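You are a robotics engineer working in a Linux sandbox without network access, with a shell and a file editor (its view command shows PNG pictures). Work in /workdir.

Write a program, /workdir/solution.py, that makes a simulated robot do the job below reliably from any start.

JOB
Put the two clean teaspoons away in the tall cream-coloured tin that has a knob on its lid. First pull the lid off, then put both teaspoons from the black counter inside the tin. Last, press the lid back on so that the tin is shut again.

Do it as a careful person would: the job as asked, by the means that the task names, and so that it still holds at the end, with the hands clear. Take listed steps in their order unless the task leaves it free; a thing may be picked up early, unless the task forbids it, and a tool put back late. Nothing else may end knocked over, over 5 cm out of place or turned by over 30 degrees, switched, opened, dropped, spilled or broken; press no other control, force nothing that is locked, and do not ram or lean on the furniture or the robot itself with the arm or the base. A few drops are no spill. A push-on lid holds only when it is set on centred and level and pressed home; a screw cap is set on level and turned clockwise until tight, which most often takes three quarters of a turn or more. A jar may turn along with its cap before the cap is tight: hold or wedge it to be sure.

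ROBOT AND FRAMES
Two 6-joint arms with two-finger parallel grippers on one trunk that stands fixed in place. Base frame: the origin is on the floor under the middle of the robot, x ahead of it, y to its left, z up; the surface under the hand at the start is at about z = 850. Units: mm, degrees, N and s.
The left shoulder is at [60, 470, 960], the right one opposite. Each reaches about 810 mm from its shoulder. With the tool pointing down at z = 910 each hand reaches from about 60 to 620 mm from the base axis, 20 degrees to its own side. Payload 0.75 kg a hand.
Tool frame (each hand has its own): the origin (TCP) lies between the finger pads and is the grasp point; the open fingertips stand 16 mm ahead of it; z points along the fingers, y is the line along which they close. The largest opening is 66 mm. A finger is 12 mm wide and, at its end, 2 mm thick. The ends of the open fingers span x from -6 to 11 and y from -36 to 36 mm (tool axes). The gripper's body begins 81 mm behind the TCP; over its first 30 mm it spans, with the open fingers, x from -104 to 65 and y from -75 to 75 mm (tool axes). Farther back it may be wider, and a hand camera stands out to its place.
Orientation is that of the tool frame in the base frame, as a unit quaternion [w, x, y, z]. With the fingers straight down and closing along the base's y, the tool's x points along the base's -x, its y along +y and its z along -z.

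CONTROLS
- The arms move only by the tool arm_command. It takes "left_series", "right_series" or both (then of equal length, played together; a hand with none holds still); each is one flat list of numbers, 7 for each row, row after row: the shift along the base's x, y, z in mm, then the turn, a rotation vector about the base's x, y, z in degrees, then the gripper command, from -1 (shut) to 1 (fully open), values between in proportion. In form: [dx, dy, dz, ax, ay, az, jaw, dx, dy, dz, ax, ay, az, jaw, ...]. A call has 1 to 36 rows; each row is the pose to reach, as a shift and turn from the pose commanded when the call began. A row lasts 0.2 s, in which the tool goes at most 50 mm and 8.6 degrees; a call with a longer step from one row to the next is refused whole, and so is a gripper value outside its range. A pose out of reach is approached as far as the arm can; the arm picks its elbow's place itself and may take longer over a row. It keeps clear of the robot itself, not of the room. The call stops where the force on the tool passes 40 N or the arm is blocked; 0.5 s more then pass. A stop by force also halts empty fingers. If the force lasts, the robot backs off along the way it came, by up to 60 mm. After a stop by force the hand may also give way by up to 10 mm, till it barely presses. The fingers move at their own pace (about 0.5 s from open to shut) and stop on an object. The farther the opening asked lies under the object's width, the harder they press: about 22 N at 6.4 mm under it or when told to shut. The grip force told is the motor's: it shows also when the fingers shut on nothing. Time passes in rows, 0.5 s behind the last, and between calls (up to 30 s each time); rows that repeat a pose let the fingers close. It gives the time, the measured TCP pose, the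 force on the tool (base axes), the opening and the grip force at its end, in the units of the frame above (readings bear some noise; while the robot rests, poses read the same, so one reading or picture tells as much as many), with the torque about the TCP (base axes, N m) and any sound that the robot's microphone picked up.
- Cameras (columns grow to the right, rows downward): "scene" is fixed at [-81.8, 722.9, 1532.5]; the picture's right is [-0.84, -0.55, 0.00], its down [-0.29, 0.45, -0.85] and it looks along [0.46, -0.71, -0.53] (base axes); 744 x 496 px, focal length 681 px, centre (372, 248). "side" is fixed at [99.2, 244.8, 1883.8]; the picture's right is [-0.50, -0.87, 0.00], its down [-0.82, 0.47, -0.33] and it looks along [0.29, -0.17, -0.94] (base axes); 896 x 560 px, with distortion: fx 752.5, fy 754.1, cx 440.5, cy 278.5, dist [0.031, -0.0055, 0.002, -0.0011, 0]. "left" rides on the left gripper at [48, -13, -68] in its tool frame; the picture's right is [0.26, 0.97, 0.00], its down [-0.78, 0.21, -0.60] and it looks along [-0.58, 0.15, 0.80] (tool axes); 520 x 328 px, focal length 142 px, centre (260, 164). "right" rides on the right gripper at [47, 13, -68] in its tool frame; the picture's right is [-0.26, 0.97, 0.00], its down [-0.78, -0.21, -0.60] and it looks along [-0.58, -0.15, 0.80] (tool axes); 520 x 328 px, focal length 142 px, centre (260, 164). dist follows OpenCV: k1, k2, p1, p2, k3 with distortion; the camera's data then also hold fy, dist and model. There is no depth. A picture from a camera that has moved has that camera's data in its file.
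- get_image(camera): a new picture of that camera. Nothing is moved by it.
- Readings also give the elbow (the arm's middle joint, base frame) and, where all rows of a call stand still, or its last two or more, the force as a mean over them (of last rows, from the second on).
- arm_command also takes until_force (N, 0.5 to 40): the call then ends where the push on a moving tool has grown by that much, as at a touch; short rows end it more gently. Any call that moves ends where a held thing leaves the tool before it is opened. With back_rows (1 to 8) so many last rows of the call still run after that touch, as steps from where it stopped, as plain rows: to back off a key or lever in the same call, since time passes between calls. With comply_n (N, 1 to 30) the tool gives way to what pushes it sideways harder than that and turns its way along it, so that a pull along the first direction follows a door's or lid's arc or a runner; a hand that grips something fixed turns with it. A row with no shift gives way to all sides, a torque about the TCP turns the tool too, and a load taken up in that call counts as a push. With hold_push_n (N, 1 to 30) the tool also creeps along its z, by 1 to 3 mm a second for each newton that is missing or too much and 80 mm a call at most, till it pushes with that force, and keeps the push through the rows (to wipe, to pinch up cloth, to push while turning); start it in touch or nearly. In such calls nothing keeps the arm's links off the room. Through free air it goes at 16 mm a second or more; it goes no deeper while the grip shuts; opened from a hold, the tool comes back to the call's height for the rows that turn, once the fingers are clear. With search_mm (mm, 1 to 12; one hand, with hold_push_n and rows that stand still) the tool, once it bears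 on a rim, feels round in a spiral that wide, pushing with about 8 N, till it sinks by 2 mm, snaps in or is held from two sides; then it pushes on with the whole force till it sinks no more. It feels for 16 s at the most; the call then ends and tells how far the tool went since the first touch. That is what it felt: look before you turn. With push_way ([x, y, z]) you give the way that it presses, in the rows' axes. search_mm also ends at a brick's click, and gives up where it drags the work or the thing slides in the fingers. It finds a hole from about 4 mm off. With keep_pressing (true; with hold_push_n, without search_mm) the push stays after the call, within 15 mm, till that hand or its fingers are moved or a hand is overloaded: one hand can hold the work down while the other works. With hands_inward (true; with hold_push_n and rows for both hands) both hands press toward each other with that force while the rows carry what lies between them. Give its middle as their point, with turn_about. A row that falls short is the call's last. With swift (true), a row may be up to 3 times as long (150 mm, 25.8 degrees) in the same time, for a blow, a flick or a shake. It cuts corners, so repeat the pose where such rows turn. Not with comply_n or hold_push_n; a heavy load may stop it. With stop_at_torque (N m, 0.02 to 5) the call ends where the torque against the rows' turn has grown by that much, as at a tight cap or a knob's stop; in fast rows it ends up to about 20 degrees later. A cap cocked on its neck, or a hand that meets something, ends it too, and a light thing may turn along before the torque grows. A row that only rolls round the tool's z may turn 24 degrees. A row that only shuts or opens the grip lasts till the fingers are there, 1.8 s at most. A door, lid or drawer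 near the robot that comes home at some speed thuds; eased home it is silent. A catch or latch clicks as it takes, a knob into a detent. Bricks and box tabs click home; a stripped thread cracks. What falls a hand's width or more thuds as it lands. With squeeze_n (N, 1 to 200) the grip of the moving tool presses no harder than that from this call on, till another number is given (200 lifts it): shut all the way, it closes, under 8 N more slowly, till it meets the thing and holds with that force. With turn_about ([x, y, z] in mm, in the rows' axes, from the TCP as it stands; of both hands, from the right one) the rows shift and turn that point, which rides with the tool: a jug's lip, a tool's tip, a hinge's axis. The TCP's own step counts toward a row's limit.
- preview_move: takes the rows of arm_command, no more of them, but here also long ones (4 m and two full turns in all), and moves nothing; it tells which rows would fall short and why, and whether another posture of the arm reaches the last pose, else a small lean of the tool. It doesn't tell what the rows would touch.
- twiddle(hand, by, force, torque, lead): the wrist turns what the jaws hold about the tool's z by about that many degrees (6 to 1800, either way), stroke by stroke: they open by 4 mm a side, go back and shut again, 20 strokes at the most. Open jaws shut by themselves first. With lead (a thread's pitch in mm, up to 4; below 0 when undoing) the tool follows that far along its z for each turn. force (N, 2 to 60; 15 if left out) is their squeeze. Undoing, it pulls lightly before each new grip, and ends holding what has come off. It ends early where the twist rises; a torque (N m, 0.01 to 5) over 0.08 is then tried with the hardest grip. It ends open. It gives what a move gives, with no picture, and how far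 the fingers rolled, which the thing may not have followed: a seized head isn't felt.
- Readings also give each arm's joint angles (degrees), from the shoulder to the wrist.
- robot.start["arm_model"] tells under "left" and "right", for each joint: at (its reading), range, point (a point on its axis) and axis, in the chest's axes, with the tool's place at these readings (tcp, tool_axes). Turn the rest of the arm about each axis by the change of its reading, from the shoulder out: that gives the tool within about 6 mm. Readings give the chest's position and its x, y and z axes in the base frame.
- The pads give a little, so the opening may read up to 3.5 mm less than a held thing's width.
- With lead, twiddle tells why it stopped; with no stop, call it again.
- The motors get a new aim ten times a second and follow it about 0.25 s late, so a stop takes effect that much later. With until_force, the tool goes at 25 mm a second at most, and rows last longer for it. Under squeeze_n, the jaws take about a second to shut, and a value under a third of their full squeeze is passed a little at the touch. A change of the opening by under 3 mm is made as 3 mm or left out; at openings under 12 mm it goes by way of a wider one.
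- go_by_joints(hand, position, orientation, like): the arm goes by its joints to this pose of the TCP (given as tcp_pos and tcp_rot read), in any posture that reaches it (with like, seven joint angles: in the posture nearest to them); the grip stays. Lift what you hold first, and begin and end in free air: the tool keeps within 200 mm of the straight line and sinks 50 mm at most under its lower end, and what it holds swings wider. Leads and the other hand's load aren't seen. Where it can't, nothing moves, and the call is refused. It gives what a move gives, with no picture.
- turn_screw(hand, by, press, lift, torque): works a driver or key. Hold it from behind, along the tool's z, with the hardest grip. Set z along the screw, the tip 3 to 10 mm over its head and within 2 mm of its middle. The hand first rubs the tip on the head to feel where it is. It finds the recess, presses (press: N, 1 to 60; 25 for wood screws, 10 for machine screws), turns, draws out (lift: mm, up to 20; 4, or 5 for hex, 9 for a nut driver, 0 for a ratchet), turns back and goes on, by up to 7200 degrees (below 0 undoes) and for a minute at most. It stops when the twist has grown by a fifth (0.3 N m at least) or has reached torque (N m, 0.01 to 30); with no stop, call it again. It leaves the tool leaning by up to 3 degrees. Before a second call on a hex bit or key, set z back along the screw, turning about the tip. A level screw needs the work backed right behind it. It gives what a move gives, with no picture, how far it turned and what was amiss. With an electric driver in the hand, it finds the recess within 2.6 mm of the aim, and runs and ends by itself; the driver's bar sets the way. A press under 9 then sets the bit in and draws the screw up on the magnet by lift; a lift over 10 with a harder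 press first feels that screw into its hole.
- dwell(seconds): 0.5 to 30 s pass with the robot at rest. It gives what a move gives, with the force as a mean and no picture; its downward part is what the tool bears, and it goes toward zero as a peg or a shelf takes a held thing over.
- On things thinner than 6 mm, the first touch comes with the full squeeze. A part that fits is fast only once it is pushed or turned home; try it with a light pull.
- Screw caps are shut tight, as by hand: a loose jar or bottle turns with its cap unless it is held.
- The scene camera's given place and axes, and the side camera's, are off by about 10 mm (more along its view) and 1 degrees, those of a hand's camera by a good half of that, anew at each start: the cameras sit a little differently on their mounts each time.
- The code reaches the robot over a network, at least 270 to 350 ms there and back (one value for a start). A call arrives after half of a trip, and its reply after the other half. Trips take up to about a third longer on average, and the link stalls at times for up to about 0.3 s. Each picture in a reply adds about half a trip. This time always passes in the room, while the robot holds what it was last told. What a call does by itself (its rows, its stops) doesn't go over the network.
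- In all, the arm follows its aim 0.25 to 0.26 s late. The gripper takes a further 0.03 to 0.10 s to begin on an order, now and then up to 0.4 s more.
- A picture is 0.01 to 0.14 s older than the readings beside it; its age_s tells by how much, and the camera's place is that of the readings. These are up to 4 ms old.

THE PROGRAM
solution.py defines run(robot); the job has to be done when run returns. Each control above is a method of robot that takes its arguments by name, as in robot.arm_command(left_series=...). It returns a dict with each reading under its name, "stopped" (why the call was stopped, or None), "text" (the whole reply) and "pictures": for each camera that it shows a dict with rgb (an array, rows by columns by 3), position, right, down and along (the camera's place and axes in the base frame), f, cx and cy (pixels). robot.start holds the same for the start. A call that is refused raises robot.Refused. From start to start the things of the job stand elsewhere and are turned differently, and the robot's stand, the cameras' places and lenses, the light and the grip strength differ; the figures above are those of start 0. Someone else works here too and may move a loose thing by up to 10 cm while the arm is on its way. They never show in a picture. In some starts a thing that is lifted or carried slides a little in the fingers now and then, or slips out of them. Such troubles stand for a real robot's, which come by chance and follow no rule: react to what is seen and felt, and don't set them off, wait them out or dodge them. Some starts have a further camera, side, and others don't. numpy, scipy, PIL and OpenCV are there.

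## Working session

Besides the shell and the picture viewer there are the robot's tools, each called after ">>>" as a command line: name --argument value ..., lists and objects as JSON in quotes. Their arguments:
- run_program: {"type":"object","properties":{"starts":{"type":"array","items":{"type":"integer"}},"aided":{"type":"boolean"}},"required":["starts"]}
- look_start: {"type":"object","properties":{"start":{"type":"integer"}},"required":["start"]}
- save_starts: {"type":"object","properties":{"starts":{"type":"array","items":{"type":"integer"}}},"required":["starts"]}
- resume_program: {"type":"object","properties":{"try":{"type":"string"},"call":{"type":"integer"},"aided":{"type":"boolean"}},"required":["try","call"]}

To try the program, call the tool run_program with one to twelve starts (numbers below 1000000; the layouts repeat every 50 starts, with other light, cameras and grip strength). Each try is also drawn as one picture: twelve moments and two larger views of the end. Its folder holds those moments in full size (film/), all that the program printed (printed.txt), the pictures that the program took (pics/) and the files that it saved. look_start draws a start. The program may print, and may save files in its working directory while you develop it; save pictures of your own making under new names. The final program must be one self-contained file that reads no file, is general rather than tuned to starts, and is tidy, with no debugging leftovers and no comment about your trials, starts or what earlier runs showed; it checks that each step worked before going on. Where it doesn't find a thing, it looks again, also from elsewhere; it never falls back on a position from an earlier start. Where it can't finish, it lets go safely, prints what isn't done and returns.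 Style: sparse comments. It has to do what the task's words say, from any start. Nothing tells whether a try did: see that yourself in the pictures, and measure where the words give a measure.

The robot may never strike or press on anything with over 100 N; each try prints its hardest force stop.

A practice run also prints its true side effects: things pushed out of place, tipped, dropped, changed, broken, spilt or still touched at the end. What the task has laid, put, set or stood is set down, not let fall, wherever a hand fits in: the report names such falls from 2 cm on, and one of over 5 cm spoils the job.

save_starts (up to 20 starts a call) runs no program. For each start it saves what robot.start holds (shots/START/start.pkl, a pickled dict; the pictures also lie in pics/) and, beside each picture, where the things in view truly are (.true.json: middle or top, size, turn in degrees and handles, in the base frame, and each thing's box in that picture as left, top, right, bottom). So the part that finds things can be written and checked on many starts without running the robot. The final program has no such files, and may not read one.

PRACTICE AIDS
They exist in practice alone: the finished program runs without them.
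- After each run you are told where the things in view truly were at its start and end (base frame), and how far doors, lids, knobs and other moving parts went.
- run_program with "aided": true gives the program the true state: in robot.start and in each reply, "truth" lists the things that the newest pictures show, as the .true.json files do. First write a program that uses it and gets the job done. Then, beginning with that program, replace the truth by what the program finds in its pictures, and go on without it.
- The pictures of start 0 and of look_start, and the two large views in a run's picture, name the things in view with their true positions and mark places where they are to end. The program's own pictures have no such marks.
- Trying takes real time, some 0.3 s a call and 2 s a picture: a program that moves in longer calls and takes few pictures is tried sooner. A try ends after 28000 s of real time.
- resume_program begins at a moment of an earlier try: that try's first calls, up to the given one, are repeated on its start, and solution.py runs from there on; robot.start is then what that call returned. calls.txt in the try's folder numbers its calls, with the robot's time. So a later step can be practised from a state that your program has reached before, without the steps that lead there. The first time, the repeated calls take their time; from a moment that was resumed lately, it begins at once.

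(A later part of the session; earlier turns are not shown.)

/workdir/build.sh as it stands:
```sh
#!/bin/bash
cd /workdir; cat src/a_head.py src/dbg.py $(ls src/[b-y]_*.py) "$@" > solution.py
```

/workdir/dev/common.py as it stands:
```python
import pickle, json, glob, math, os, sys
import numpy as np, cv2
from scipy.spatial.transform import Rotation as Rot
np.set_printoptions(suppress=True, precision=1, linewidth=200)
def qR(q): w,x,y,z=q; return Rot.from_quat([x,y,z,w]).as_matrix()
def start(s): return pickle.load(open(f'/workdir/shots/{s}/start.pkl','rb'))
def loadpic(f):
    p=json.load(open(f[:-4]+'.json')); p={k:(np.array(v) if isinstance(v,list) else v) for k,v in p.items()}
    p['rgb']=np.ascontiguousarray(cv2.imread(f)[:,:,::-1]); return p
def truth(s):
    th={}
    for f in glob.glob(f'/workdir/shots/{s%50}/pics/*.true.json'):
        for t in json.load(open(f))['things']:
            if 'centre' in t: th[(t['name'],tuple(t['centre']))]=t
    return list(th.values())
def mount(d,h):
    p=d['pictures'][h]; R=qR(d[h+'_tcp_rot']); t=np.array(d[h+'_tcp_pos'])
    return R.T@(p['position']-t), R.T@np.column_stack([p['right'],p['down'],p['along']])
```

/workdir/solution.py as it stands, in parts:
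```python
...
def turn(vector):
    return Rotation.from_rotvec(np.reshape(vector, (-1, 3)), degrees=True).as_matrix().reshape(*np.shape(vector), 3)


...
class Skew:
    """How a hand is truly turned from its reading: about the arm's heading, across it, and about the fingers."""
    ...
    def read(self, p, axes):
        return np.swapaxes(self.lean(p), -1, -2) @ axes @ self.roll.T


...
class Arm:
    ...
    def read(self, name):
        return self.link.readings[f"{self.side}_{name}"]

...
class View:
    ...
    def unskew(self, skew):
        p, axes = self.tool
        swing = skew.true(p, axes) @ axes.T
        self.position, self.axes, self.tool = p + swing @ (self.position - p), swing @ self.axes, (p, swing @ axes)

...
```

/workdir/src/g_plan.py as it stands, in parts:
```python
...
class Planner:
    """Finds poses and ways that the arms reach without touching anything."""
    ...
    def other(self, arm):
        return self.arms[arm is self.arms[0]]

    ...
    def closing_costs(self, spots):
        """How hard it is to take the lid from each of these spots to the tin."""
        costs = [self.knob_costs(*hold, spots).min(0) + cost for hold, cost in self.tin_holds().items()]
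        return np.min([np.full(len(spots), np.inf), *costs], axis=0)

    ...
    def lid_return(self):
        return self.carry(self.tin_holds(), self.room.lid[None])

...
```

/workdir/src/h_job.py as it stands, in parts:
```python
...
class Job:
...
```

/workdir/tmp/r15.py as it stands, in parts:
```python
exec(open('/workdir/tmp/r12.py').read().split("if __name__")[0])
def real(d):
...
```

```bash
cd /workdir; cat src/c_view.py src/d_spoon.py
```

```text
def sample(image, uv):
    """Bilinear values of an image at pixel places (column, row)."""
    if image.ndim == 3:
        return np.stack([sample(image[..., k], uv) for k in range(image.shape[2])], -1)
    return ndimage.map_coordinates(image, [uv[..., 1], uv[..., 0]], order=1, mode="nearest")


def ramp(value, low, high):
    return np.clip((value - low) / (high - low), 0.0, 1.0)


def grid(*ranges):
    return np.stack(np.meshgrid(*ranges, indexing="ij"), -1)


def disc(radius):
    return cv2.getStructuringElement(cv2.MORPH_ELLIPSE, (2 * radius + 1,) * 2)


class View:
    """A picture with its camera, and colours told relative to the black counter."""

    def __init__(self, picture, pose=None):
        given = np.array(picture["position"], float), np.column_stack([picture[k] for k in ("right", "down", "along")])
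        self.position, self.axes = pose or given
        self.focal = np.array([picture["f"], picture.get("fy", picture["f"])], float)
        self.centre = np.array([picture["cx"], picture["cy"]], float) - 0.5
        self.dist = picture.get("dist")
        self.rgb = cv2.GaussianBlur(np.asarray(picture["rgb"], np.float32), (0, 0), 0.6) + 4.0
        self.size = np.array(self.rgb.shape[1::-1])
        self.hidden = np.zeros(self.rgb.shape[:2], np.uint8)
        self.fillings = {}
        self.name, self.tool = None, None  # the camera, and the pose of the hand that carries it

    def unskew(self, skew):
        p, axes = self.tool
        swing = skew.true(p, axes) @ axes.T
        self.position, self.axes, self.tool = p + swing @ (self.position - p), swing @ self.axes, (p, swing @ axes)

    def align(self, seen, known):
        """Shifts the camera across its line of sight, so that a thing is seen at its known place."""
        ray = unit(seen - self.position)
        self.position = self.position + np.cross(ray, np.cross(known - seen, ray))

    def project(self, points):
        local = (points - self.position) @ self.axes
        xy = local[..., :2] / np.maximum(local[..., 2:], 1.0)
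        if self.dist is not None:
            k1, k2, p1, p2, k3 = self.dist
            x, y = xy[..., 0], xy[..., 1]
            r2 = np.minimum(x * x + y * y, 1.5)
            gain = 1 + r2 * (k1 + r2 * (k2 + r2 * k3))
            xy = np.stack([x * gain + 2 * p1 * x * y + p2 * (r2 + 2 * x * x),
                           y * gain + 2 * p2 * x * y + p1 * (r2 + 2 * y * y)], -1)
        return self.centre + self.focal * xy

    def ground(self, uv, height):
        """Where the rays through pixels meet a level plane; far away for those that miss it."""
        xy = (uv - self.centre) / self.focal
        rays = np.concatenate([xy, np.ones_like(xy[..., :1])], -1) @ self.axes.T
        return self.position + rays * (height - self.position[2]) / np.minimum(rays[..., 2:], -1e-3)

    def pixel(self, point):
        """Width of a pixel at a place."""
        return max((point - self.position) @ self.axes[:, 2], 20.0) / self.focal[0]

    def filled(self, radius):
        """Brightness with dark streaks filled in, such as polished steel shows."""
        if radius not in self.fillings:
            self.fillings[radius] = cv2.morphologyEx(self.bright, cv2.MORPH_CLOSE, disc(radius))
        return self.fillings[radius]

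    def shows(self, uv):
        inside = ((uv > 1) & (uv < self.size - 2)).all(-1)
        cell = np.clip(np.rint(uv), 0, self.size - 1).astype(int)
        return inside & (self.hidden[cell[..., 1], cell[..., 0]] == 0)

    def paint(self, mask, points, value=1):
        """Fills the outline of a convex set of points, cut off just ahead of the camera."""
        depth = (points - self.position) @ self.axes[:, 2] - 3.0
        ahead, behind = points[depth > 0], points[depth <= 0]
        if len(ahead):
            part = depth[depth > 0][:, None] / (depth[depth > 0][:, None] - depth[depth <= 0])
            cuts = ahead[:, None] + part[..., None] * (behind - ahead[:, None])
            uv = np.clip(self.project(np.vstack([ahead, cuts.reshape(-1, 3)])), -3e4, 3e4)
            cv2.fillConvexPoly(mask, cv2.convexHull(np.rint(uv).astype(np.int32)), value)

    def balance(self, fallback=None):
        """Takes the counter's colour as the neutral dark; then maps brightness and hues."""
        uv = grid(np.arange(3.0, self.size[0], 6), np.arange(3.0, self.size[1], 6)).reshape(-1, 2)
        spots = self.ground(uv, COUNTER)
        uv = uv[self.shows(uv) & (np.abs(spots[:, 0] - 590) < 220) & (np.abs(spots[:, 1]) < 650)]
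        self.neutral = fallback
        if len(uv) > 200 or fallback is None:
            colours = sample(self.rgb, uv) if len(uv) else self.rgb.reshape(-1, 3)
            level = colours.mean(1)
            self.neutral = np.median(colours[level <= 1.7 * np.percentile(level, 15)], axis=0)
        relative = cv2.GaussianBlur(self.rgb, (0, 0), 0.7) / self.neutral
        self.bright = (self.rgb / self.neutral).mean(2)
        self.warm = np.log(relative[..., 0] / relative[..., 2])
        self.green = 0.5 * np.log(relative[..., 1] ** 2 / (relative[..., 0] * relative[..., 2]))
        self.maps = {
            "cream": ramp(self.bright, 1.35, 2.0) * ramp(self.warm, 0.03, 0.1) * ramp(self.warm, 0.5, 0.36),
            "wood": ramp(self.warm, 0.3, 0.55) * ramp(self.bright, 0.5, 0.8),
        }
        return self


def revolve(profile, lift=0.0):
    """Points of a convex body of revolution from (radius, height) pairs."""
    angles = np.radians(np.arange(0, 360, 5.0))
    return np.vstack([np.column_stack([r * np.cos(angles), r * np.sin(angles), np.full(len(angles), z + lift)])
                      for r, z in profile])


BODY = [(48.0, 0.0), (51.5, 2.0), (53.0, 6.0), (53.0, TIN_HEIGHT)]
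CAP = [(56.0, 0.0), (55.3, 14.0), (54.0, 17.0), (51.0, 19.5), (45.0, 22.0), (35.0, 24.0), (20.0, 25.5), (5.0, 26.0)]
STEM = [(4.5, 27.0), (4.5, 34.0)]
KNOB = [(5.0, 34.0), (9.0, 36.5), (10.0, 39.0), (9.0, 42.0), (5.0, 44.0)]


def lid_parts(lift=0.0):
    return [("cream", revolve(CAP, lift)), ("wood", revolve(STEM, lift)), ("wood", revolve(KNOB, lift))]


# Shapes are lists of coloured convex parts, later ones in front. A tin's origin is the middle of its rim.
LID = lid_parts()
TIN = [("cream", revolve(BODY, -TIN_HEIGHT))]
SHUT_TIN = TIN + lid_parts(LID_SHUT - RIM)
OPEN_TIN = TIN + [("dark", revolve([(TIN_RADIUS - 1.0, 0.0)]))]


class Round:
    """Pose of a body of revolution, fitted to its outline in a view."""

    def __init__(self, shape, origin, axis=UP):
        self.shape, self.origin, self.axis = shape, np.array(origin, float), unit(np.array(axis, float))
        self.match, self.support = 0.0, 0

    def frame(self):
        first = unit(np.cross([0.0, 1.0, 0.0], self.axis))
        return np.column_stack([first, np.cross(self.axis, first), self.axis])

    def parts(self):
        frame = self.frame()
        return [(colour, self.origin + points @ frame.T) for colour, points in self.shape]

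    def outline(self, view):
        """Visible borders of the coloured parts: their points, outward normals and colours."""
        borders, hulls = [], []
        for colour, points in self.parts():
            points = points[(points - view.position) @ view.axes[:, 2] > 8.0]
            if len(points) < 3:
                continue
            uv = view.project(points)
            order = cv2.convexHull(uv.astype(np.float32), returnPoints=False).ravel()
            edges = uv[np.roll(order, -1)] - uv[order]
            lengths = np.linalg.norm(edges, axis=1) + 1e-9
            normals = edges[:, ::-1] * [1.0, -1.0] / lengths[:, None]
            ends = np.cumsum(lengths)
            stations = np.arange(0.0, ends[-1], max(2.0, ends[-1] / 160))
            edge = np.searchsorted(ends, stations)
            depth = (points - view.position) @ view.axes[:, 2]
            a, b = order[edge], np.roll(order, -1)[edge]
            part = 1 - (ends[edge] - stations) / lengths[edge]
            part = part * depth[a] / (part * depth[a] + (1 - part) * depth[b])
            borders.append((points[a] + part[:, None] * (points[b] - points[a]), normals[edge]))
            hulls.append((colour, normals, (normals * uv[order]).sum(1)))
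        if not borders:
            return np.zeros((0, 3)), np.zeros((0, 2)), np.zeros(0, str)
        points, normals = (np.vstack(column) for column in zip(*borders))
        uv = view.project(points)
        sides = []
        for offset in (-0.3, 0.3, -3.0):
            colours = np.full(len(uv), "", "U5")
            for colour, hull_normals, limits in hulls:
                colours[((uv + offset * normals) @ hull_normals.T <= limits).all(1)] = colour
            sides.append(colours)
        inner, outer, deep = sides
        mouth = (inner == "dark") & (outer == "cream")
        normals = np.where(mouth[:, None], -normals, normals)
        colours = np.where(mouth, outer, inner)
        wide = np.where(mouth, self._covered(hulls[0], uv - 4.0 * normals), deep != "dark")
        keep = (inner != outer) & (colours != "dark") & wide & view.shows(uv + 2 * normals) & view.shows(uv - 2 * normals)
        return points[keep], normals[keep], colours[keep]

    @staticmethod
    def _covered(hull, uv):
        return (uv @ hull[1].T <= hull[2]).all(1)

    @staticmethod
    def _edges(view, uv, normals, colours, reach):
        """Offset along each normal to where its colour ends, and how plain that step is."""
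        step = max(0.25, reach / 12)
        half = max(4, int(0.5 * reach / step))
        offsets = np.arange(-reach / step - half, reach / step + half + 0.5) * step
        places = uv[:, None] + normals[:, None] * offsets[:, None]
        values = np.zeros(places.shape[:2])
        for colour, image in view.maps.items():
            values[colours == colour] = sample(image, places[colours == colour])
        total = np.cumsum(values, axis=1)
        middle = offsets[half:-half] + step / 2
        fall = (2 * total[:, half:-half] - total[:, :-2 * half] - total[:, 2 * half:]) / half
        fall = fall * view.shows(places[:, half:-half] + normals[:, None] * half * step / 2)
        strength = fall.max(1)
        if reach <= 3:
            rgb = sample(view.rgb, places)
            fall = np.linalg.norm(rgb[:, :-2 * half] - rgb[:, 2 * half:], axis=2) * (fall > 0.15 * strength[:, None])
            middle = middle - step / 2
        weight = np.maximum(fall - 0.8 * fall.max(1, keepdims=True), 0) + 1e-9
        return (weight * middle).sum(1) / weight.sum(1), strength

    def fit(self, view, slack, rise=12.0, lean=4.0):
        """Refines the pose, thought good to slack sideways, rise in height and lean in degrees."""
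        origin, frame = self.origin.copy(), self.frame()
        prior = np.diag(1.0 / np.array([slack, slack, rise, lean, lean]) ** 2)
        state = np.zeros(5)
        first = min(36.0, 1.5 * slack * view.focal[0] / max(np.linalg.norm(origin - view.position) - 30, 50.0))
        for reach in np.maximum(first * np.array([1, 1, 0.7, 0.5, 0.35, 0.2, 0, 0, 0]), [4] * 6 + [2.5] * 3):
            points, normals, colours = self.outline(view)
            self.match, self.support = 0.0, len(points)
            if len(points) < 12:
                break
            uv = view.project(points)
            offsets, strength = self._edges(view, uv, normals, colours, reach)
            nudges = [*np.eye(3), *(math.radians(1) * np.cross(frame[:, k], points - self.origin) for k in (0, 1))]
            jacobian = np.column_stack([((view.project(points + 0.1 * d) - uv) * normals).sum(1) * 10 for d in nudges])
            change, spread = np.zeros(5), max(0.6, reach / 4)
            for _ in range(6):
                weights = ramp(strength, 0.1, 0.4) / (1 + ((offsets - jacobian @ change) / spread) ** 2) / (4 * spread ** 2)
                normal = jacobian.T @ (jacobian * weights[:, None]) + prior
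                change = np.linalg.solve(normal, jacobian.T @ (weights * offsets) - prior @ state)
            state += change
            self.origin, self.axis = origin + state[:3], turn(frame[:, :2] @ state[3:]) @ frame[:, 2]
            self.match = float(np.mean((strength > 0.15) & (np.abs(offsets - jacobian @ change) < 1.3)))
            self.residual = (offsets - jacobian @ change, strength, points, normals, colours)  #D
        return self

    def shown(self, view):
        return view.shows(view.project(np.vstack([points for _, points in self.parts()]))).mean()

    def fits(self, view):
        """Whether the outline fits, the surface within it is a smooth cream, and the knob is where it belongs."""
        mask = np.zeros_like(view.hidden)
        for colour, points in self.parts():
            view.paint(mask, points, int(colour == "cream"))
        surface = (cv2.erode(mask, disc(1)) > 0) & (view.hidden == 0)
        if self.match < 0.55 or self.support < 40 or not surface.any():
            return False
        grain = np.abs(np.log(view.bright) - cv2.GaussianBlur(np.log(view.bright), (0, 0), 2.0))
        return view.maps["cream"][surface].mean() > 0.6 and np.median(grain[surface]) < 0.03 and not self.lacks_knob(view)

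    def lacks_knob(self, view):
        colour, points = self.parts()[-1]
        uv = view.project(points.mean(0, keepdims=True))
        return colour == "wood" and view.shows(uv)[0] and sample(view.maps["wood"], uv)[0] < 0.3


def find_round(view, shapes, height):
    """The best fit of one of the shapes, standing with its origin at that height, to the view's cream patches."""
    mask = cv2.morphologyEx(((view.maps["cream"] > 0.4) & (view.hidden == 0)).astype(np.uint8), cv2.MORPH_OPEN,
                            np.ones((3, 3), np.uint8))
    _, _, stats, centres = cv2.connectedComponentsWithStats(mask)
    fits = []
    for shape in shapes:
        middle = height + shape[0][1][:, 2].min() / 2 + shape[0][1][:, 2].max() / 2
        for area, centre in zip(stats[1:, cv2.CC_STAT_AREA], view.ground(centres[1:], middle)):
            if 300 < centre[0] < 850 and abs(centre[1]) < 700 and 1500 < area * view.pixel(centre) ** 2 < 60000:
                found = Round(shape, at_height(centre, height)).fit(view, 40.0)
                found = Round(shape, at_height(view.ground(view.project(found.origin), height), height)).fit(view, 15.0)
                if found.fits(view) and found.shown(view) > 0.5 and abs(found.origin[2] - height) < 45:
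                    fits.append(found)
    return max(fits, key=lambda found: found.match ** 3 * found.support, default=None)


def spoon_height(station):
    """Height over the counter of a lying spoon, so far from the end of its handle."""
    return np.interp(station, [0, 20, 50, 80, 95, 118, 140], [2.0, 1.5, 6.0, 12.0, 12.0, 9.0, 7.0])


def spoon_outline():
    """Border points of a spoon about its middle, their outward normals and the room inside them."""
    stations = np.arange(6.0, 92, 7)
    widths = np.interp(stations, [10, 25, 40, 55, 70, 90], [5.25, 4.7, 4.0, 3.4, 2.9, 2.5])
    angles = np.radians(np.arange(-135.0, 136, 18))
    places = np.vstack([[[0, 2], [0, -2]], np.column_stack([stations, widths]), np.column_stack([stations, -widths]),
                        np.column_stack([118 + 22 * np.cos(angles), 14.5 * np.sin(angles)])])
    normals = np.vstack([[[-1, 0]] * 2, [[0, 1]] * len(stations), [[0, -1]] * len(stations),
                         unit(np.column_stack([np.cos(angles) / 22, np.sin(angles) / 14.5]))])
    points = np.column_stack([places - [SPOON_LENGTH / 2, 0.0], spoon_height(places[:, 0])])
    room = np.concatenate([[6.0, 6.0], widths, widths, np.full(len(angles), 6.0)])
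    return points, np.column_stack([normals, np.zeros(len(normals))]), room


class Spoon:
    """A spoon lying on the counter: the point under its middle, and its bearing from handle to bowl."""

    POINTS, NORMALS, ROOM = spoon_outline()
    BOWL = POINTS[:, 0] > 26

    def __init__(self, middle, yaw, match=0.0):
        self.middle, self.yaw, self.match = np.array(middle, float), float(yaw), match

    def place(self, station):
        return self.middle + (station - SPOON_LENGTH / 2) * heading(self.yaw)

    def spine(self):
        stations = np.linspace(0.0, SPOON_LENGTH, 15)
        return self.place(stations[:, None]) + spoon_height(stations)[:, None] * UP

    @classmethod
    def levels(cls, view, poses, gap):
        """For poses (x, y, z, yaw): the brightness just inside and outside each border point, and which ones show."""
        local = np.stack([cls.POINTS - cls.NORMALS * np.minimum(cls.ROOM, gap)[:, None], cls.POINTS + cls.NORMALS * gap])
        uv = view.project(np.einsum("nij,skj->snki", turn(poses[:, 3:] * UP), local) + poses[:, None, :3])
        streak = round(3.5 / view.pixel(poses[0, :3]))
        return *np.log(sample(view.filled(min(streak, 6)), uv)), view.shows(uv).all(0)

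    @classmethod
    def matches(cls, view, poses, close=False):
        """How plainly both handle and bowl stand out. A close view may miss a part, or have glare beside the bowl."""
        inner, outer, shown = cls.levels(view, poses, 5.0)
        plain = ramp(inner - outer, 0.05, 0.5) * ramp(outer - np.median(outer, axis=1, keepdims=True), 0.8, 0.4)
        plain = np.where(shown, plain, 0.9 if close else 0.3)
        return np.minimum(plain[:, cls.BOWL].mean(1) + 0.22 * close, plain[:, ~cls.BOWL].mean(1)) * (shown.mean(1) > 0.3)

    def refitted(self, view, close=False):
        """The best pose near this one. A close view may show only a part, but it tells the distance too."""
        pose = np.append(self.middle, self.yaw)
        ways = np.vstack([np.eye(4)[[0, 1, 3]], np.append(1.5 * unit(self.middle - view.position), 0.0)])
        steps = grid(*[np.arange(-2, 3)] * 3, np.arange(-2, 3) if close else [0]).reshape(-1, 4) @ ways
        for stride in (3.0, 3.0, 2.0, 1.0, 0.5):
            poses = pose + stride * steps
            inner, outer, shown = self.levels(view, poses, max(1.5 * view.pixel(self.middle), 1.2 + stride))
            contrast = (np.tanh(inner - outer) * shown).sum(1) / np.maximum(shown.sum(1), 12)
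            pose = poses[np.argmax(contrast - 0.01 * ((poses[:, 2] - self.middle[2]) / 8) ** 2)]
        return Spoon(pose[:3], pose[3], float(self.matches(view, pose[None], close)[0]))


def find_spoons(view):
    """Spoons in a view, best first: bright spots of a bowl's size from which a handle leads away."""
    spots = grid(np.arange(220.0, 900, 3), np.arange(-750.0, 750, 3), [COUNTER + 9])[:, :, 0]
    uv = view.project(spots)
    level = np.log(sample(view.bright, uv))
    spot = ndimage.gaussian_filter(level, 2.5) - ndimage.gaussian_filter(ndimage.grey_opening(level, 15), 2.5)
    spot *= view.shows(uv) & (np.linalg.norm(spots - view.position, axis=2) < 3.0 * view.focal[0])
    peaks = np.argwhere((spot == ndimage.maximum_filter(spot, 7)) & (spot > 0.25))
    spoons = []
    for i, j in sorted(peaks, key=lambda peak: -spot[tuple(peak)])[:40]:
        poses = grid([-5.0, 0, 5], [-5.0, 0, 5], [COUNTER], np.arange(0.0, 360, 4)).reshape(-1, 4)
        poses[:, :2] += spots[i, j, :2] - 48 * turn(poses[:, 3:] * UP)[:, :2, 0]
        matches = Spoon.matches(view, poses)
        if matches.max() > 0.45:
            pose = poses[np.argmax(matches)]
            spoons.append(Spoon(pose[:3], pose[3]).refitted(view))
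    return distinct([spoon for spoon in spoons if spoon.match > 0.55], 20.0)


def distinct(spoons, apart):
    kept = []
    for spoon in sorted(spoons, key=lambda spoon: -spoon.match):
        if all(flat_distance(spoon.middle, other.middle) > apart for other in kept):
            kept.append(spoon)
    return kept
```

```bash
cd /workdir; cat src/e_eye.py src/f_room.py; cat tmp/r12.py; cat dev/sum.sh dev/lg.sh
```

```text
def box(xs, ys, zs):
    return grid(xs, ys, zs).reshape(-1, 3).astype(float)


def finger_hull(opening, side):
    points = np.vstack([box([-2, 9], [-0.5, 2.5], [16.5]), box([-12, 15], [1.5, 15], [-10]),
                        box([-23, 22], [4, 45], [-42]), box([-36, 27], [6, 52], [-81])])
    return (points + [0.0, opening / 2, 0.0]) * [1.0, side, 1.0]


# Convex blocks of the hand behind its fingers, in the tool frame.
HAND_BLOCKS = [box([-42, 42], [-75, 75], [-81, -118]), box([30, 65], [-30, 30], [-66, -105]),
               box([-108, -40], [-28, 28], [-96, -160]), box([-45, 45], [-45, 45], [-118, -235])]
BALL = unit(np.delete(box(*[[-1, 0, 1]] * 3), 13, axis=0))


def finger_edges(opening):
    """Points on the fingers' edges as the hand's camera sees them, and each edge's direction."""
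    points, directions = [], []
    for side in (1.0, -1.0):
        def place(*p):
            return (np.array(p) + [0.0, opening / 2, 0.0]) * [1.0, side, 1.0]

        outer, front, back = place(8.15, 1.69, 16.0), place(8.22, 0.25, 16.0), place(-1.32, 0.06, 15.47)
        for start, end, parts in ((outer + [4.62, 9.68 * side, -22.0], outer, np.linspace(0.0, 0.9, 10)),
                                  (front, back, np.linspace(0.25, 0.75, 4)),
                                  (back, back + [-16.2, 4.5 * side, -45.0], np.linspace(0.06, 1.0, 14))):
            points.append(start + parts[:, None] * (end - start))
            directions.append(np.tile(side * unit(end - start), (len(parts), 1)))
    return np.vstack(points), np.vstack(directions)


class Eyes:
    """Takes pictures; knows where the hands' cameras really sit and what the robot hides."""

    def __init__(self, link, arms):
        self.link, self.arms = link, arms
        pictures = link.readings["pictures"]
        self.fixed = [name for name in ("scene", "side") if name in pictures]
        self.neutral, self.mounts = {}, {}
        for arm in arms:
            view = View(pictures[arm.side])
            self.mounts[arm.side] = arm.axes.T @ (view.position - arm.p), arm.axes.T @ view.axes

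    def picture(self, name):
        return self.link.call("get_image", camera=name)["pictures"][name]

    def look(self, name, picture=None):  #D
    #F def look(self, name):
        picture = picture or self.picture(name)  #D
        #F picture = self.picture(name)
        record(self, name, picture)  #D
        pose = None
        for arm in self.arms:
            if arm.side == name:
                pose = arm.p + arm.axes @ self.mounts[name][0], arm.axes @ self.mounts[name][1]
        view = View(picture, pose)
        view.name = name
        view.tool = next(((arm.p, arm.axes) for arm in self.arms if arm.side == name), None)
        for arm in self.arms:
            parts = [finger_hull(arm.width, side) for side in (1, -1)]
            if arm.side != name:
                parts = [part + 14.0 * np.sign(part - part.mean(0)) for part in parts + HAND_BLOCKS]
            for part in parts:
                view.paint(view.hidden, arm.p + part @ arm.axes.T)
            if arm.side != name:
                joints = [arm.shoulder - 110 * UP, arm.shoulder, *arm.chain.links(arm.p, arm.axes)]
                for ends in zip(joints, joints[1:]):
                    view.paint(view.hidden, np.vstack([end + 62 * BALL for end in ends]))
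        view.hidden = cv2.dilate(view.hidden, np.ones((3, 3), np.uint8))
        view.balance(self.neutral.get(name))
        self.neutral[name] = view.neutral
        return view

    def calibrate(self, arm):
        """Fits the camera's mount to the edges of the fingers, seen against the wall at three openings."""
        shots = []
        for opening in (23.0, 43.0, MAX_OPENING):
            arm.grip(opening)
            picture = self.picture(arm.side)
            view = View(picture)
            shots.append((view, view.rgb.max(2), *finger_edges(arm.width)))
        position, axes = self.mounts[arm.side]

        def mount(state):
            return position + axes @ state[:3], axes @ turn(state[3:])

        def edges(shot, state):
            view, _, points, directions = shot
            view.position, view.axes = mount(state)
            uv = view.project(points)
            along = unit(view.project(points + 0.1 * directions) - uv)
            return uv, along[:, ::-1] * [-1.0, 1.0]

        def contrast(state):
            total = 0.0
            for shot in shots[::2]:
                uv, normals = edges(shot, state)
                total += np.clip(sample(shot[1], uv + 3 * normals) - sample(shot[1], uv - 3 * normals), -40, 40).mean()
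            return total

        shifts = grid(np.arange(-14.0, 15, 2), np.arange(-14.0, 15, 2), np.arange(-24.0, 25, 3), [0], [0], [0])
        state = max(shifts.reshape(-1, 6), key=contrast)
        prior = np.diag(0.25 / np.array([8.0, 8.0, 16.0, 0.9, 0.9, 0.9]) ** 2)
        for reach in (8, 6, 5, 4, 3, 2, 2):
            rows, offsets, plain = [], [], []
            for shot in shots:
                uv, normals = edges(shot, state)
                steps = np.arange(-reach - 1, reach + 1.01, 0.25)
                values = sample(shot[1], uv[:, None] + normals[:, None] * steps[:, None])
                rise = values[:, 8:] - values[:, :-8]
                weight = np.maximum(rise - 0.7 * rise.max(1, keepdims=True), 0) + 1e-9
                offsets.append(weight @ steps[4:-4] / weight.sum(1))
                plain.append(rise.max(1) > 20)
                rows.append(np.column_stack([((edges(shot, state + 0.01 * e)[0] - uv) * normals).sum(1) * 100
                                             for e in np.eye(6)]))
            rows, offsets, plain = np.vstack(rows), np.concatenate(offsets), np.concatenate(plain)
            change = np.zeros(6)
            for _ in range(5):
                weights = plain / (1 + ((offsets - rows @ change) / (reach / 6)) ** 2)
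                change = np.linalg.solve(rows.T @ (rows * weights[:, None]) + prior,
                                         rows.T @ (weights * offsets) - prior @ state)
            state = state + change
        match = np.mean(plain & (np.abs(offsets - rows @ change) < 0.7))
        log("calibrate", arm.side, state, round(match, 2))  #D
        if match > 0.55:
            self.mounts[arm.side] = mount(state)
        return match > 0.55


def hand_skew(arm, sightings):
    """The skew of a hand that makes its views of the upright tin agree."""
    def misfit(state):
        skew, errors = Skew(arm.shoulder, state[:3]), [state[:3] / 4]
        for view, tin in sightings:
            p, axes = view.tool
            change = skew.true(p, axes) @ axes.T
            ray = change @ (tin.origin - view.position)
            error = p + change @ (tin.origin - p) - at_height(state[3:], RIM)
            along = error @ unit(ray)
            errors += [(error - along * unit(ray)) / 3, [along / (0.03 * np.linalg.norm(ray))],
                       np.degrees((change @ tin.axis)[:2]) / 2.5]
        return np.concatenate(errors)

    if not sightings:
        raise Failure("a hand's camera does not see the tin")
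    fit = least_squares(misfit, [0.0, 0.0, 0.0, *sightings[0][1].origin[:2]], loss="soft_l1")
    if np.abs(fit.fun).max() > 7:
        raise Failure("a hand's views of the tin do not agree")
    return Skew(arm.shoulder, fit.x[:3])


def surface(corners, spacing=16.0):
    """Points all over the faces of a box."""
    low, high = corners.min(0), corners.max(0)
    points = box(*(np.linspace(a, b, math.ceil((b - a) / spacing) + 1) for a, b in zip(low, high)))
    return points[((points == low) | (points == high)).any(1)]


HAND = np.vstack([surface(block) for block in HAND_BLOCKS])


def finger_points(opening):
    rings = np.stack([finger_hull(opening, side).reshape(4, 4, 3) for side in (1, -1)])
    parts = np.linspace(0.0, 1.0, 4)[:, None, None, None, None]
    return ((1 - parts) * rings[:, :-1] + parts * rings[:, 1:]).reshape(-1, 3)


def placed(points, p, axes):
    """Points of the tool frame in the base frame, for one pose or many."""
    return p[..., None, :] + points @ np.swapaxes(axes, -1, -2)


def post_gap(points, centre, radius, top, hollow=False):
    """Distance from a cylinder that stands on the counter; below zero inside it."""
    out, above = flat_distance(points, centre) - radius, points[..., 2] - top
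    out = np.abs(out) if hollow else out
    return np.hypot(np.maximum(out, 0), np.maximum(above, 0)) + np.minimum(np.maximum(out, above), 0)


def rod_gap(points, a, b):
    part = np.clip((points - a) @ (b - a) / ((b - a) @ (b - a)), 0, 1)
    return np.linalg.norm(points - a - part[..., None] * (b - a), axis=-1)


class Room:
    """What is in the way: the tin, its lid, and all space through which no view has seen bare counter."""

    CELL = 8.0

    def __init__(self):
        self.cells = grid(np.arange(272.0, 900, self.CELL), np.arange(-800.0, 801, self.CELL),
                          np.arange(COUNTER + 4, COUNTER + 165, self.CELL))
        self.seen, self.empty = np.zeros((2, *self.cells.shape[:3]), bool)
        self.space = np.zeros(self.cells.shape[:2])  # radius of bare counter that one view showed about each place
        self.distance = None
        self.tin = None
        self.lid = None  # its lower edge's middle, while it is not in a hand

    @staticmethod
    def things(view):
        """The pixels that are brighter, more coloured or more speckled than the counter."""
        def solid(mask):
            mask = cv2.morphologyEx(mask.astype(np.uint8) | view.hidden, cv2.MORPH_CLOSE, disc(6))
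            _, patches, stats, _ = cv2.connectedComponentsWithStats(1 - mask)
            return mask | (stats[patches, cv2.CC_STAT_AREA] < 1200)

        plain = (view.bright > 1.7) | (np.abs(view.warm) > 0.3) | (np.abs(view.green) > 0.12)
        plain = cv2.morphologyEx(plain.astype(np.uint8), cv2.MORPH_OPEN, disc(1))
        level = np.log(view.bright)
        grain = ndimage.median_filter(np.abs(cv2.GaussianBlur(level, (0, 0), 0.7) - cv2.GaussianBlur(level, (0, 0), 2.0)), 9)
        speckled = grain > 2.4 * np.median(grain[(view.hidden == 0) & (np.abs(level) < 0.27)])
        speckled = cv2.morphologyEx(speckled.astype(np.uint8), cv2.MORPH_OPEN, disc(2))
        return cv2.dilate(solid(plain), disc(2)) | cv2.erode(solid(plain | speckled), disc(2))

    def carve(self, view):
        thing = self.things(view)
        uv = view.project(self.cells)
        shown = view.shows(uv) & (np.linalg.norm(self.cells - view.position, axis=-1) < 4.2 * view.focal[0])
        cell = np.rint(uv[shown]).astype(int)
        empty = np.zeros_like(shown)
        empty[shown] = thing[cell[:, 1], cell[:, 0]] == 0
        self.seen |= shown & (view.tool is not None)
        self.empty |= empty
        self.space = np.maximum(self.space, self.CELL * ndimage.distance_transform_edt(np.pad(empty[..., 0], 1))[1:-1, 1:-1])
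        self.distance = None

    def forget(self, centre, radius):
        self.empty[flat_distance(self.cells[:, :, 0], centre) < radius] = True
        self.distance = None

    def clutter(self):
        """Cells of the things that stand up from the counter, with what overhangs their foot."""
        doubtful = self.seen & ~self.empty
        filled = np.logical_and.accumulate(doubtful, axis=2)
        filled &= ndimage.binary_opening(filled[..., 3], np.ones((2, 2)))[..., None]
        return ndimage.binary_dilation(filled, np.ones((3, 3, 1)), iterations=2, mask=doubtful)

    def spots(self, stride):
        return self.cells[::stride, ::stride, 0].reshape(-1, 3) - 4 * UP

    def nearest_cell(self, points):
        inside = np.clip(np.nan_to_num(points), self.cells[0, 0, 0], self.cells[-1, -1, -1])
        index = np.rint((inside - self.cells[0, 0, 0]) / self.CELL).astype(int)
        return tuple(np.moveaxis(index, -1, 0)), np.linalg.norm(points - inside, axis=-1)

    def bare(self, points):
        """Radius of bare counter about places on it."""
        return np.minimum(self.space[self.nearest_cell(points)[0][:2]], self.tin_gap(points))

    def clutter_gap(self, points):
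        if self.distance is None:
            clutter = self.clutter()
            self.distance = self.CELL * np.where(clutter, 0.5 - ndimage.distance_transform_edt(clutter),
                                                 ndimage.distance_transform_edt(~clutter) - 0.5)
        cell, beyond = self.nearest_cell(points)
        return np.where(beyond > 0, np.hypot(np.maximum(self.distance[cell], 0), beyond), self.distance[cell])

    def tin_gap(self, points, hollow=False):
        """Distance from the tin and from its lid."""
        gap = np.full(points.shape[:-1], np.inf)
        if self.tin is not None:
            gap = post_gap(points, self.tin, TIN_RADIUS, RIM, hollow)
        if self.lid is not None:
            gap = np.minimum(gap, post_gap(points, self.lid, LID_RADIUS, self.lid[2] + 24))
            gap = np.minimum(gap, post_gap(points, self.lid, 10.0, self.lid[2] + 44))
        return gap

    def gap(self, points):
        return np.minimum(self.clutter_gap(points), self.tin_gap(points))


exec(open('/workdir/dev/load.py').read())
def room_of(d):
    R=Room(); V=[]; s=int(d.split('start')[1])%50; T=truth(s)
    sk={l.split()[1]:np.array(l.split('[')[1].strip(']\n').split(),float) for l in open(d+'/dbg.txt') if l.startswith('skew')}
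    n=0
    for l in open(d+'/dbg.txt'):
        if l.startswith('skew'): break
        n+=l.startswith('  view')
    for f in sorted(glob.glob(d+'/v*.pkl'))[:n]:
        v=replay(f)[1]
        R.tin=at_height([t for t in T if t['name']=='tea canister'][0]['centre'],RIM)
        if v.tool is None:
            if v.name not in os.environ.get('FIX','scene side'): continue
            t=find_round(v,(SHUT_TIN,),RIM)
            if not t: print('no tin',v.name); continue
            ray=unit(t.origin-v.position); e=R.tin-t.origin; v.position=v.position+e-(e@ray)*ray
        else: v.unskew(turn(sk[v.name]))
        R.carve(v); V.append(v)
    R.forget(R.tin,83)
    sp=sorted([Spoon(at_height(t['centre'],COUNTER),t['yaw']) for t in T if t['name']=='teaspoon'],key=lambda x:-x.middle[1])
    [R.forget(q,30) for x in sp for q in x.spine()]
    return R,V,sp
if __name__=='__main__':
  ims=[]
  for run in sys.argv[1:]:
   for d in sorted(glob.glob(f'runs/{run}*')):
    R,V,sp=room_of(d); sh=sp[0].middle-[410,200,850]
    H=R.clutter().sum(2)*8; im=np.zeros((*H.shape,3),np.uint8); im[...,1]=np.clip(R.space*1.2,0,150); im[R.space>=88,2]=255; im[H>0]=np.stack([255+0*H,255-H*1.5,0*H],-1)[H>0]
    im=cv2.resize(im[::-1,::-1],None,fx=3,fy=3,interpolation=cv2.INTER_NEAREST); o=[]
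    for c,r,h in (((330,0),37,110),((350,-360),45,46),((598,-412),60,90),((750,500),80,68)):
        c=np.array([*c,850.])+sh; g=R.clutter_gap(c+revolve([(r,h)])); g2=R.clutter_gap(c+revolve([(r+30,h)])); o.append(f'{g.mean():.0f}/{g.max():.0f}|{g2.min():.0f}')
        cv2.circle(im,(int((804-c[1])*3/8),int((900-c[0])*3/8)),int(r*3/8),(255,255,255),1)
    print(d[5:],*o); ims.append(im)
  mont(ims,3,'tmp/s.png')
#!/bin/bash
# usage: sum.sh run  -> key lines of each start
for d in /workdir/runs/$1*; do echo "== $(basename $d)"; grep -h "${2:-^detour\|^carry\|TROUBLE\|LIDERR\|held spoon\|^stow\|!!\|tight}" $d/dbg.txt | sed 's/array(//g; s/  */ /g; s/\[ /[/g; s/Grasp(station=//; s/bowl_first=//; s/lean=//; s/held spoon \[[^]]*\]//; s/(the readings are.*//; s/None//g; s/near,side,up//; s/\(\.[0-9]\)[0-9]\+/\1/g' | cut -c1-130; done
#!/bin/bash
# usage: lg.sh run from-pattern n
f=$(ls -d /workdir/runs/$1*|head -1)/dbg.txt
sed 's/ e=\[.*//; s/array(//g; s/  */ /g; s/\[ /[/g; s/ t=[0-9.]*//' $f | { if [ -z "$F" ]; then sed 's/ F=\[[^]]*\]//'; else cat; fi; } | grep -v "^ view" | cut -c1-170 | sed -n "/$2/,\$p" | head -${3:-60}
```

```bash
cd /workdir; ./build.sh; python3 -c "import ast;ast.parse(open('solution.py').read())"; python3 - <<'E'
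import re
s=open('/workdir/tmp/r12.py').read()
s=s.replace("else: v.unskew(turn(sk[v.name]))","else: v.unskew(Skew(np.array([60,470 if v.name=='left' else -470,960.]),sk[v.name]))")
open('/workdir/tmp/r12.py','w').write(s)
E
cat tmp/r15.py; cat tmp/r14.py; cat dev/load.py
```

```text
exec(open('/workdir/tmp/r12.py').read().split("if __name__")[0])
def real(d):
    R,V,sp=room_of(d)
    E,v=replay(sorted(glob.glob(d+'/v*.pkl'))[-1])
    for a in E.arms:
        az=0; p=a.shoulder+330*heading(az)+190*UP; q=Rotation.from_matrix(tool_axes(0,20)@a.chain.skew.T).as_quat()
        a.link.readings[a.side+'_tcp_pos']=p; a.link.readings[a.side+'_tcp_rot']=[q[3],*q[:3]]
    return Planner(E.arms,E,R),sp
def pic(R,sp,k=5):
    H=R.clutter(); H=np.where(H.any(2),(H.shape[2]-H[...,::-1].argmax(2))*8,0); im=np.zeros((*H.shape,3),np.uint8); im[...,1]=np.clip(R.space*1.2,0,150); im[R.space>=70,2]=255; im[H>0]=np.stack([255+0*H,255-H*1.5,0*H],-1)[H>0]
    im=cv2.resize(im[::-1,::-1],None,fx=k,fy=k,interpolation=cv2.INTER_NEAREST)
    px=lambda c:(int((804-c[1])*k/8),int((900-c[0])*k/8))
    sh=sp[0].middle-[410,200,850]
    for c,r,h in (((330,0),37,110),((350,-360),45,46),((598,-412),60,90),((750,500),80,68),((340,-215),25,68)):
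        cv2.circle(im,px(np.array([*c,850.])+sh),int(r*k/8),(255,255,255),1)
    cv2.circle(im,px(R.tin),int(53*k/8),(255,255,0),2)
    for s in sp: cv2.line(im,px(s.place(0)),px(s.place(140)),(255,255,255),2)
    return im,px
if __name__=='__main__':
    P,sp=real('runs/028_start125'); R=P.room; im,px=pic(R,sp,8)
    a=P.arms[1]; S=R.spots(3)
    for s in S[R.bare(S)>=66]:
        g,sw=P.lid_approach(a,s,48)
        if g>-1e3: cv2.putText(im,f'{g:.0f}',(px(s)[0]-8,px(s)[1]+4),0,.38,(255,255,255))
    mont([im[:,400:]],1,'tmp/s.png')
exec(open('/workdir/tmp/r15.py').read().split("if __name__=='__main__':\n    P")[0])
import time
ims=[]
for run in sys.argv[1:]:
  for d in sorted(glob.glob(f'runs/{run}*')):
    P,sp=real(d); R=P.room; t=time.time()
    R.lid=at_height(R.tin,LID_SHUT)
    c=P.lid_removal(sp); R.lid=c.spot; print(d[5:],'tin',R.tin[:2],'lid',c.arm.side,c.spot[:2],c.tilt,c.swing,round(c.cost),f'{time.time()-t:.1f}s')
    im,px=pic(R,sp,3); cv2.circle(im,px(c.spot),21,(255,0,255),2); ims.append(im)
    for i,s in enumerate(sp):
        t=time.time()
        try:
            pk=P.pick(s,sp[i+1:]); g=pk.grasp; o=f'{pk.cost:.0f} {pk.arm.side} {g.station},{int(g.bowl_first)},{g.lean}'
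            if pk.stage:
                k=P.pick(pk.stage,[],False); g=k.grasp; o+=f' -> {pk.stage.middle[:2]} {pk.stage.yaw} {k.cost:.0f} {k.arm.side} {g.station},{int(g.bowl_first)},{g.lean}'
                cv2.line(im,px(pk.stage.place(0)),px(pk.stage.place(140)),(255,0,255),2)
        except Failure as f: o=str(f)
        print('   ',s.middle[:2],o,f'{time.time()-t:.1f}s')
mont(ims,3,'tmp/s.png')
import os, sys, glob, json, pickle
_cwd=os.getcwd(); os.chdir('/workdir/tmp')
for _f in sorted(glob.glob('/workdir/src/[a-z]_*.py')):
    exec(compile(open(_f).read(),_f,'exec'),globals())
    if _f.endswith('a_head.py'): exec(open('/workdir/src/dbg.py').read(),globals())
os.chdir(_cwd)
sys.path[:0]=['/workdir','/workdir/dev']
from common import start, loadpic, truth, qR
from mont import mont
def draw(view, pts, col=(255,0,0), im=None, k=1, g=0.7):
    if im is None: im=cv2.resize((255*np.clip((view.rgb-4)/255,0,1)**g).astype(np.uint8),None,fx=k,fy=k,interpolation=cv2.INTER_CUBIC)
    if len(pts):
        for p in (view.project(pts)+.5)*k-.5:
            if np.abs(p).max()<5000: cv2.circle(im,(int(round(p[0])),int(round(p[1]))),0 if k<2 else 1,col,-1)
    return im
def replay(f):
    """Eyes, View for a recorded picture."""
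    name, picture, r, mounts, neutral, count = pickle.load(open(f,'rb'))
    class Rb: start=dict(r, pictures={'left':picture,'right':picture})
    L=Link(Rb); arms=[Arm(L,s) for s in('left','right')]; E=Eyes(L,arms); E.mounts=mounts; E.neutral=neutral
    if isinstance(count,tuple):
        for a,k in zip(arms,count[1]):
            a.chain.skew=Skew(a.shoulder,k if k.ndim==1 else np.zeros(3))
            if k.ndim==2: a.chain.skew.roll=k
    global record; record=lambda *a:None
    v=E.look(name,picture); v.name=name; v.truth=r.get('truth'); v.file=f
    return E,v
def views(run): return [replay(f)[1] for f in sorted(glob.glob(f'/workdir/runs/{run}/v*.pkl'))]
def masked(v,k=1):
    im=draw(v,[],k=1); c,_=cv2.findContours(v.hidden,cv2.RETR_LIST,cv2.CHAIN_APPROX_SIMPLE); cv2.drawContours(im,c,-1,(0,255,255),1); return cv2.resize(im,None,fx=k,fy=k,interpolation=cv2.INTER_AREA)
```

>>> run_program --starts '[223]' --aided true

```text
start 223: the program ran to its end; ended at 498 s after 237 calls; force stops 0; side effects: none; picture: runs/040_start223/film.png
truly, at the start (base frame, mm): tea canister middle [600.0, 23.0, 917.0], turned 41.0 degrees; teaspoon middle [410.0, 250.0, 857.0], turned -90.0 degrees; teaspoon middle [430.0, -140.0, 857.0], turned -90.0 degrees; can of tomatoes middle [330.0, 50.0, 905.0], turned -90.0 degrees; ramekin middle [350.0, -310.0, 873.0], turned -90.0 degrees; lid middle [600.0, 23.0, 993.0], turned 41.0 degrees
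truly, at the end (base frame, mm): tea canister middle [597.0, 20.0, 917.0], turned 39.0 degrees; teaspoon middle [609.0, 13.0, 916.0], turned 137.0 degrees; teaspoon middle [597.0, 17.0, 906.0], turned 26.0 degrees; kitchen scale middle [390.0, -530.0, 859.0], turned -90.0 degrees; kitchen scale tare button middle [304.0, -585.0, 869.0], slid to -0.0 (shut 0.0, open 2.0); ramekin middle [350.0, -310.0, 873.0], turned -90.0 degrees; garlic bulb middle [569.0, 569.0, 877.0], turned -90.0 degrees; mortar middle [598.0, -362.0, 895.0], turned -90.0 degrees; garlic skin middle [558.0, 567.0, 866.0], turned -90.0 degrees; garlic skin middle [563.0, 556.0, 866.0], turned -90.0 degrees; garlic skin middle [578.0, 557.0, 866.0], turned -90.0 degrees; pestle middle [620.0, -570.0, 869.0], turned -65.0 degrees
truly, parts that move: kitchen scale tare button slides from 0 (shut) to 2 (open) mm: -0 at the start, -0 to -0 on the way, -0 at the end; dial turns from 0 (shut) to 355 (open) degrees: 0 at the start, 0 to 0 on the way, 0 at the end
  trouble: stow_spoon 123 a teaspoon is not where it was
```

```bash
cd /workdir; dev/sum.sh 040; cat > tmp/x_relay.py <<'E'


_holds = Planner.tin_holds
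_close = Job.close_tin
_ONLY = []
def _tin_holds(self):
    return {k: v for k, v in _holds(self).items() if not _ONLY or k[0] is _ONLY[0]}
def _close_tin(self):
    if not _ONLY:
        _ONLY.append(self.plan.other(self.plan.lid_return().arm))
        print("only", _ONLY[0].side, "closing cost", self.plan.closing_costs(self.room.lid[None]))
    return _close(self)
Planner.tin_holds = _tin_holds
Job.close_tin = _close_tin
E
./build.sh tmp/x_relay.py; grep -n "carry\|TROUBLE" runs/039_start223/dbg.txt | head -20; python3 - <<'E'
import sys
sys.path[:0]=['/workdir/dev']
from common import truth
import math
for s in range(50):
    t=[t for t in truth(s) if t['name']=='tea canister'][0]['centre']
    dl=math.hypot(t[0]-60,t[1]-470); dr=math.hypot(t[0]-60,t[1]+470)
    if max(dl,dr)<715: print(s,t,round(dl),round(dr))
E
```

```text
== 040_start223
carry left [608. 184. 850.] 60 -15 36.6
 !! pop 
 tight route -1.1 [99.0, 99.0, 67.0, 81.0, 15.0, 99.0, 29.0, 57.0, 38.0]
stow left 45, True, 0) 45.1
 =  tilt 72 tip [-1.9 0.8 16.4] ('relerr', [-1.1, -2.2, -1.5]), 77)
 =  tilt 72 tip [-19.2 20.1 -66. ] ('relerr', [-2.3, -1.8, -3.9]), 78)
 tight route -6.7 [99.0, 99.0, 71.0, 99.0, 25.0, 99.0, 70.0, 99.0, 10.0]
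stow right 45, True, 0) 50.7
TROUBLE stow_spoon a teaspoon is not where it was
stow right 56, False, 0) 94.1
 =  tilt 72 tip [-4.8 -3.5 15.3] ('relerr', [1.1, 5.1, -0.7]), 69)
 =  tilt 72 tip [-17.6 -10.6 -30.3] ('relerr', [1. , 5.9, -0.2]), 69)
 !! thud 
carry left [613. 182.8 850. ] 60 -15 20.2
 = LIDERR  1.1 3.7 2.8 tilt 13
 !! snap 
47:carry left [608. 184. 850.] 60 -15 37.278284065921
121:TROUBLE stow_spoon something slipped out of the left hand
240:TROUBLE close_tin there is no way to carry the lid
250:TROUBLE close_tin there is no way to carry the lid
260:TROUBLE close_tin there is no way to carry the lid
270:TROUBLE close_tin there is no way to carry the lid
0 [448.0, -19.0, 917.0] 624 595
1 [569.0, -12.0, 917.0] 701 685
2 [550.0, 32.0, 917.0] 657 702
3 [527.0, 36.0, 917.0] 638 689
6 [556.0, -28.0, 917.0] 703 664
7 [552.0, 19.0, 917.0] 667 694
8 [571.0, 22.0, 917.0] 680 709
14 [495.0, -83.0, 917.0] 704 582
15 [564.0, 19.0, 917.0] 676 702
18 [502.0, 58.0, 917.0] 604 689
19 [481.0, 72.0, 917.0] 579 686
20 [574.0, 12.0, 917.0] 688 705
21 [571.0, -12.0, 917.0] 702 686
22 [552.0, 24.0, 917.0] 664 697
26 [521.0, -50.0, 917.0] 695 624
27 [566.0, -4.0, 917.0] 693 688
28 [459.0, -70.0, 917.0] 671 565
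34 [548.0, 0.0, 917.0] 678 678
36 [574.0, -26.0, 917.0] 714 679
37 [579.0, 7.0, 917.0] 696 705
42 [562.0, -16.0, 917.0] 699 677
45 [563.0, 28.0, 917.0] 670 708
48 [546.0, -35.0, 917.0] 701 652
```

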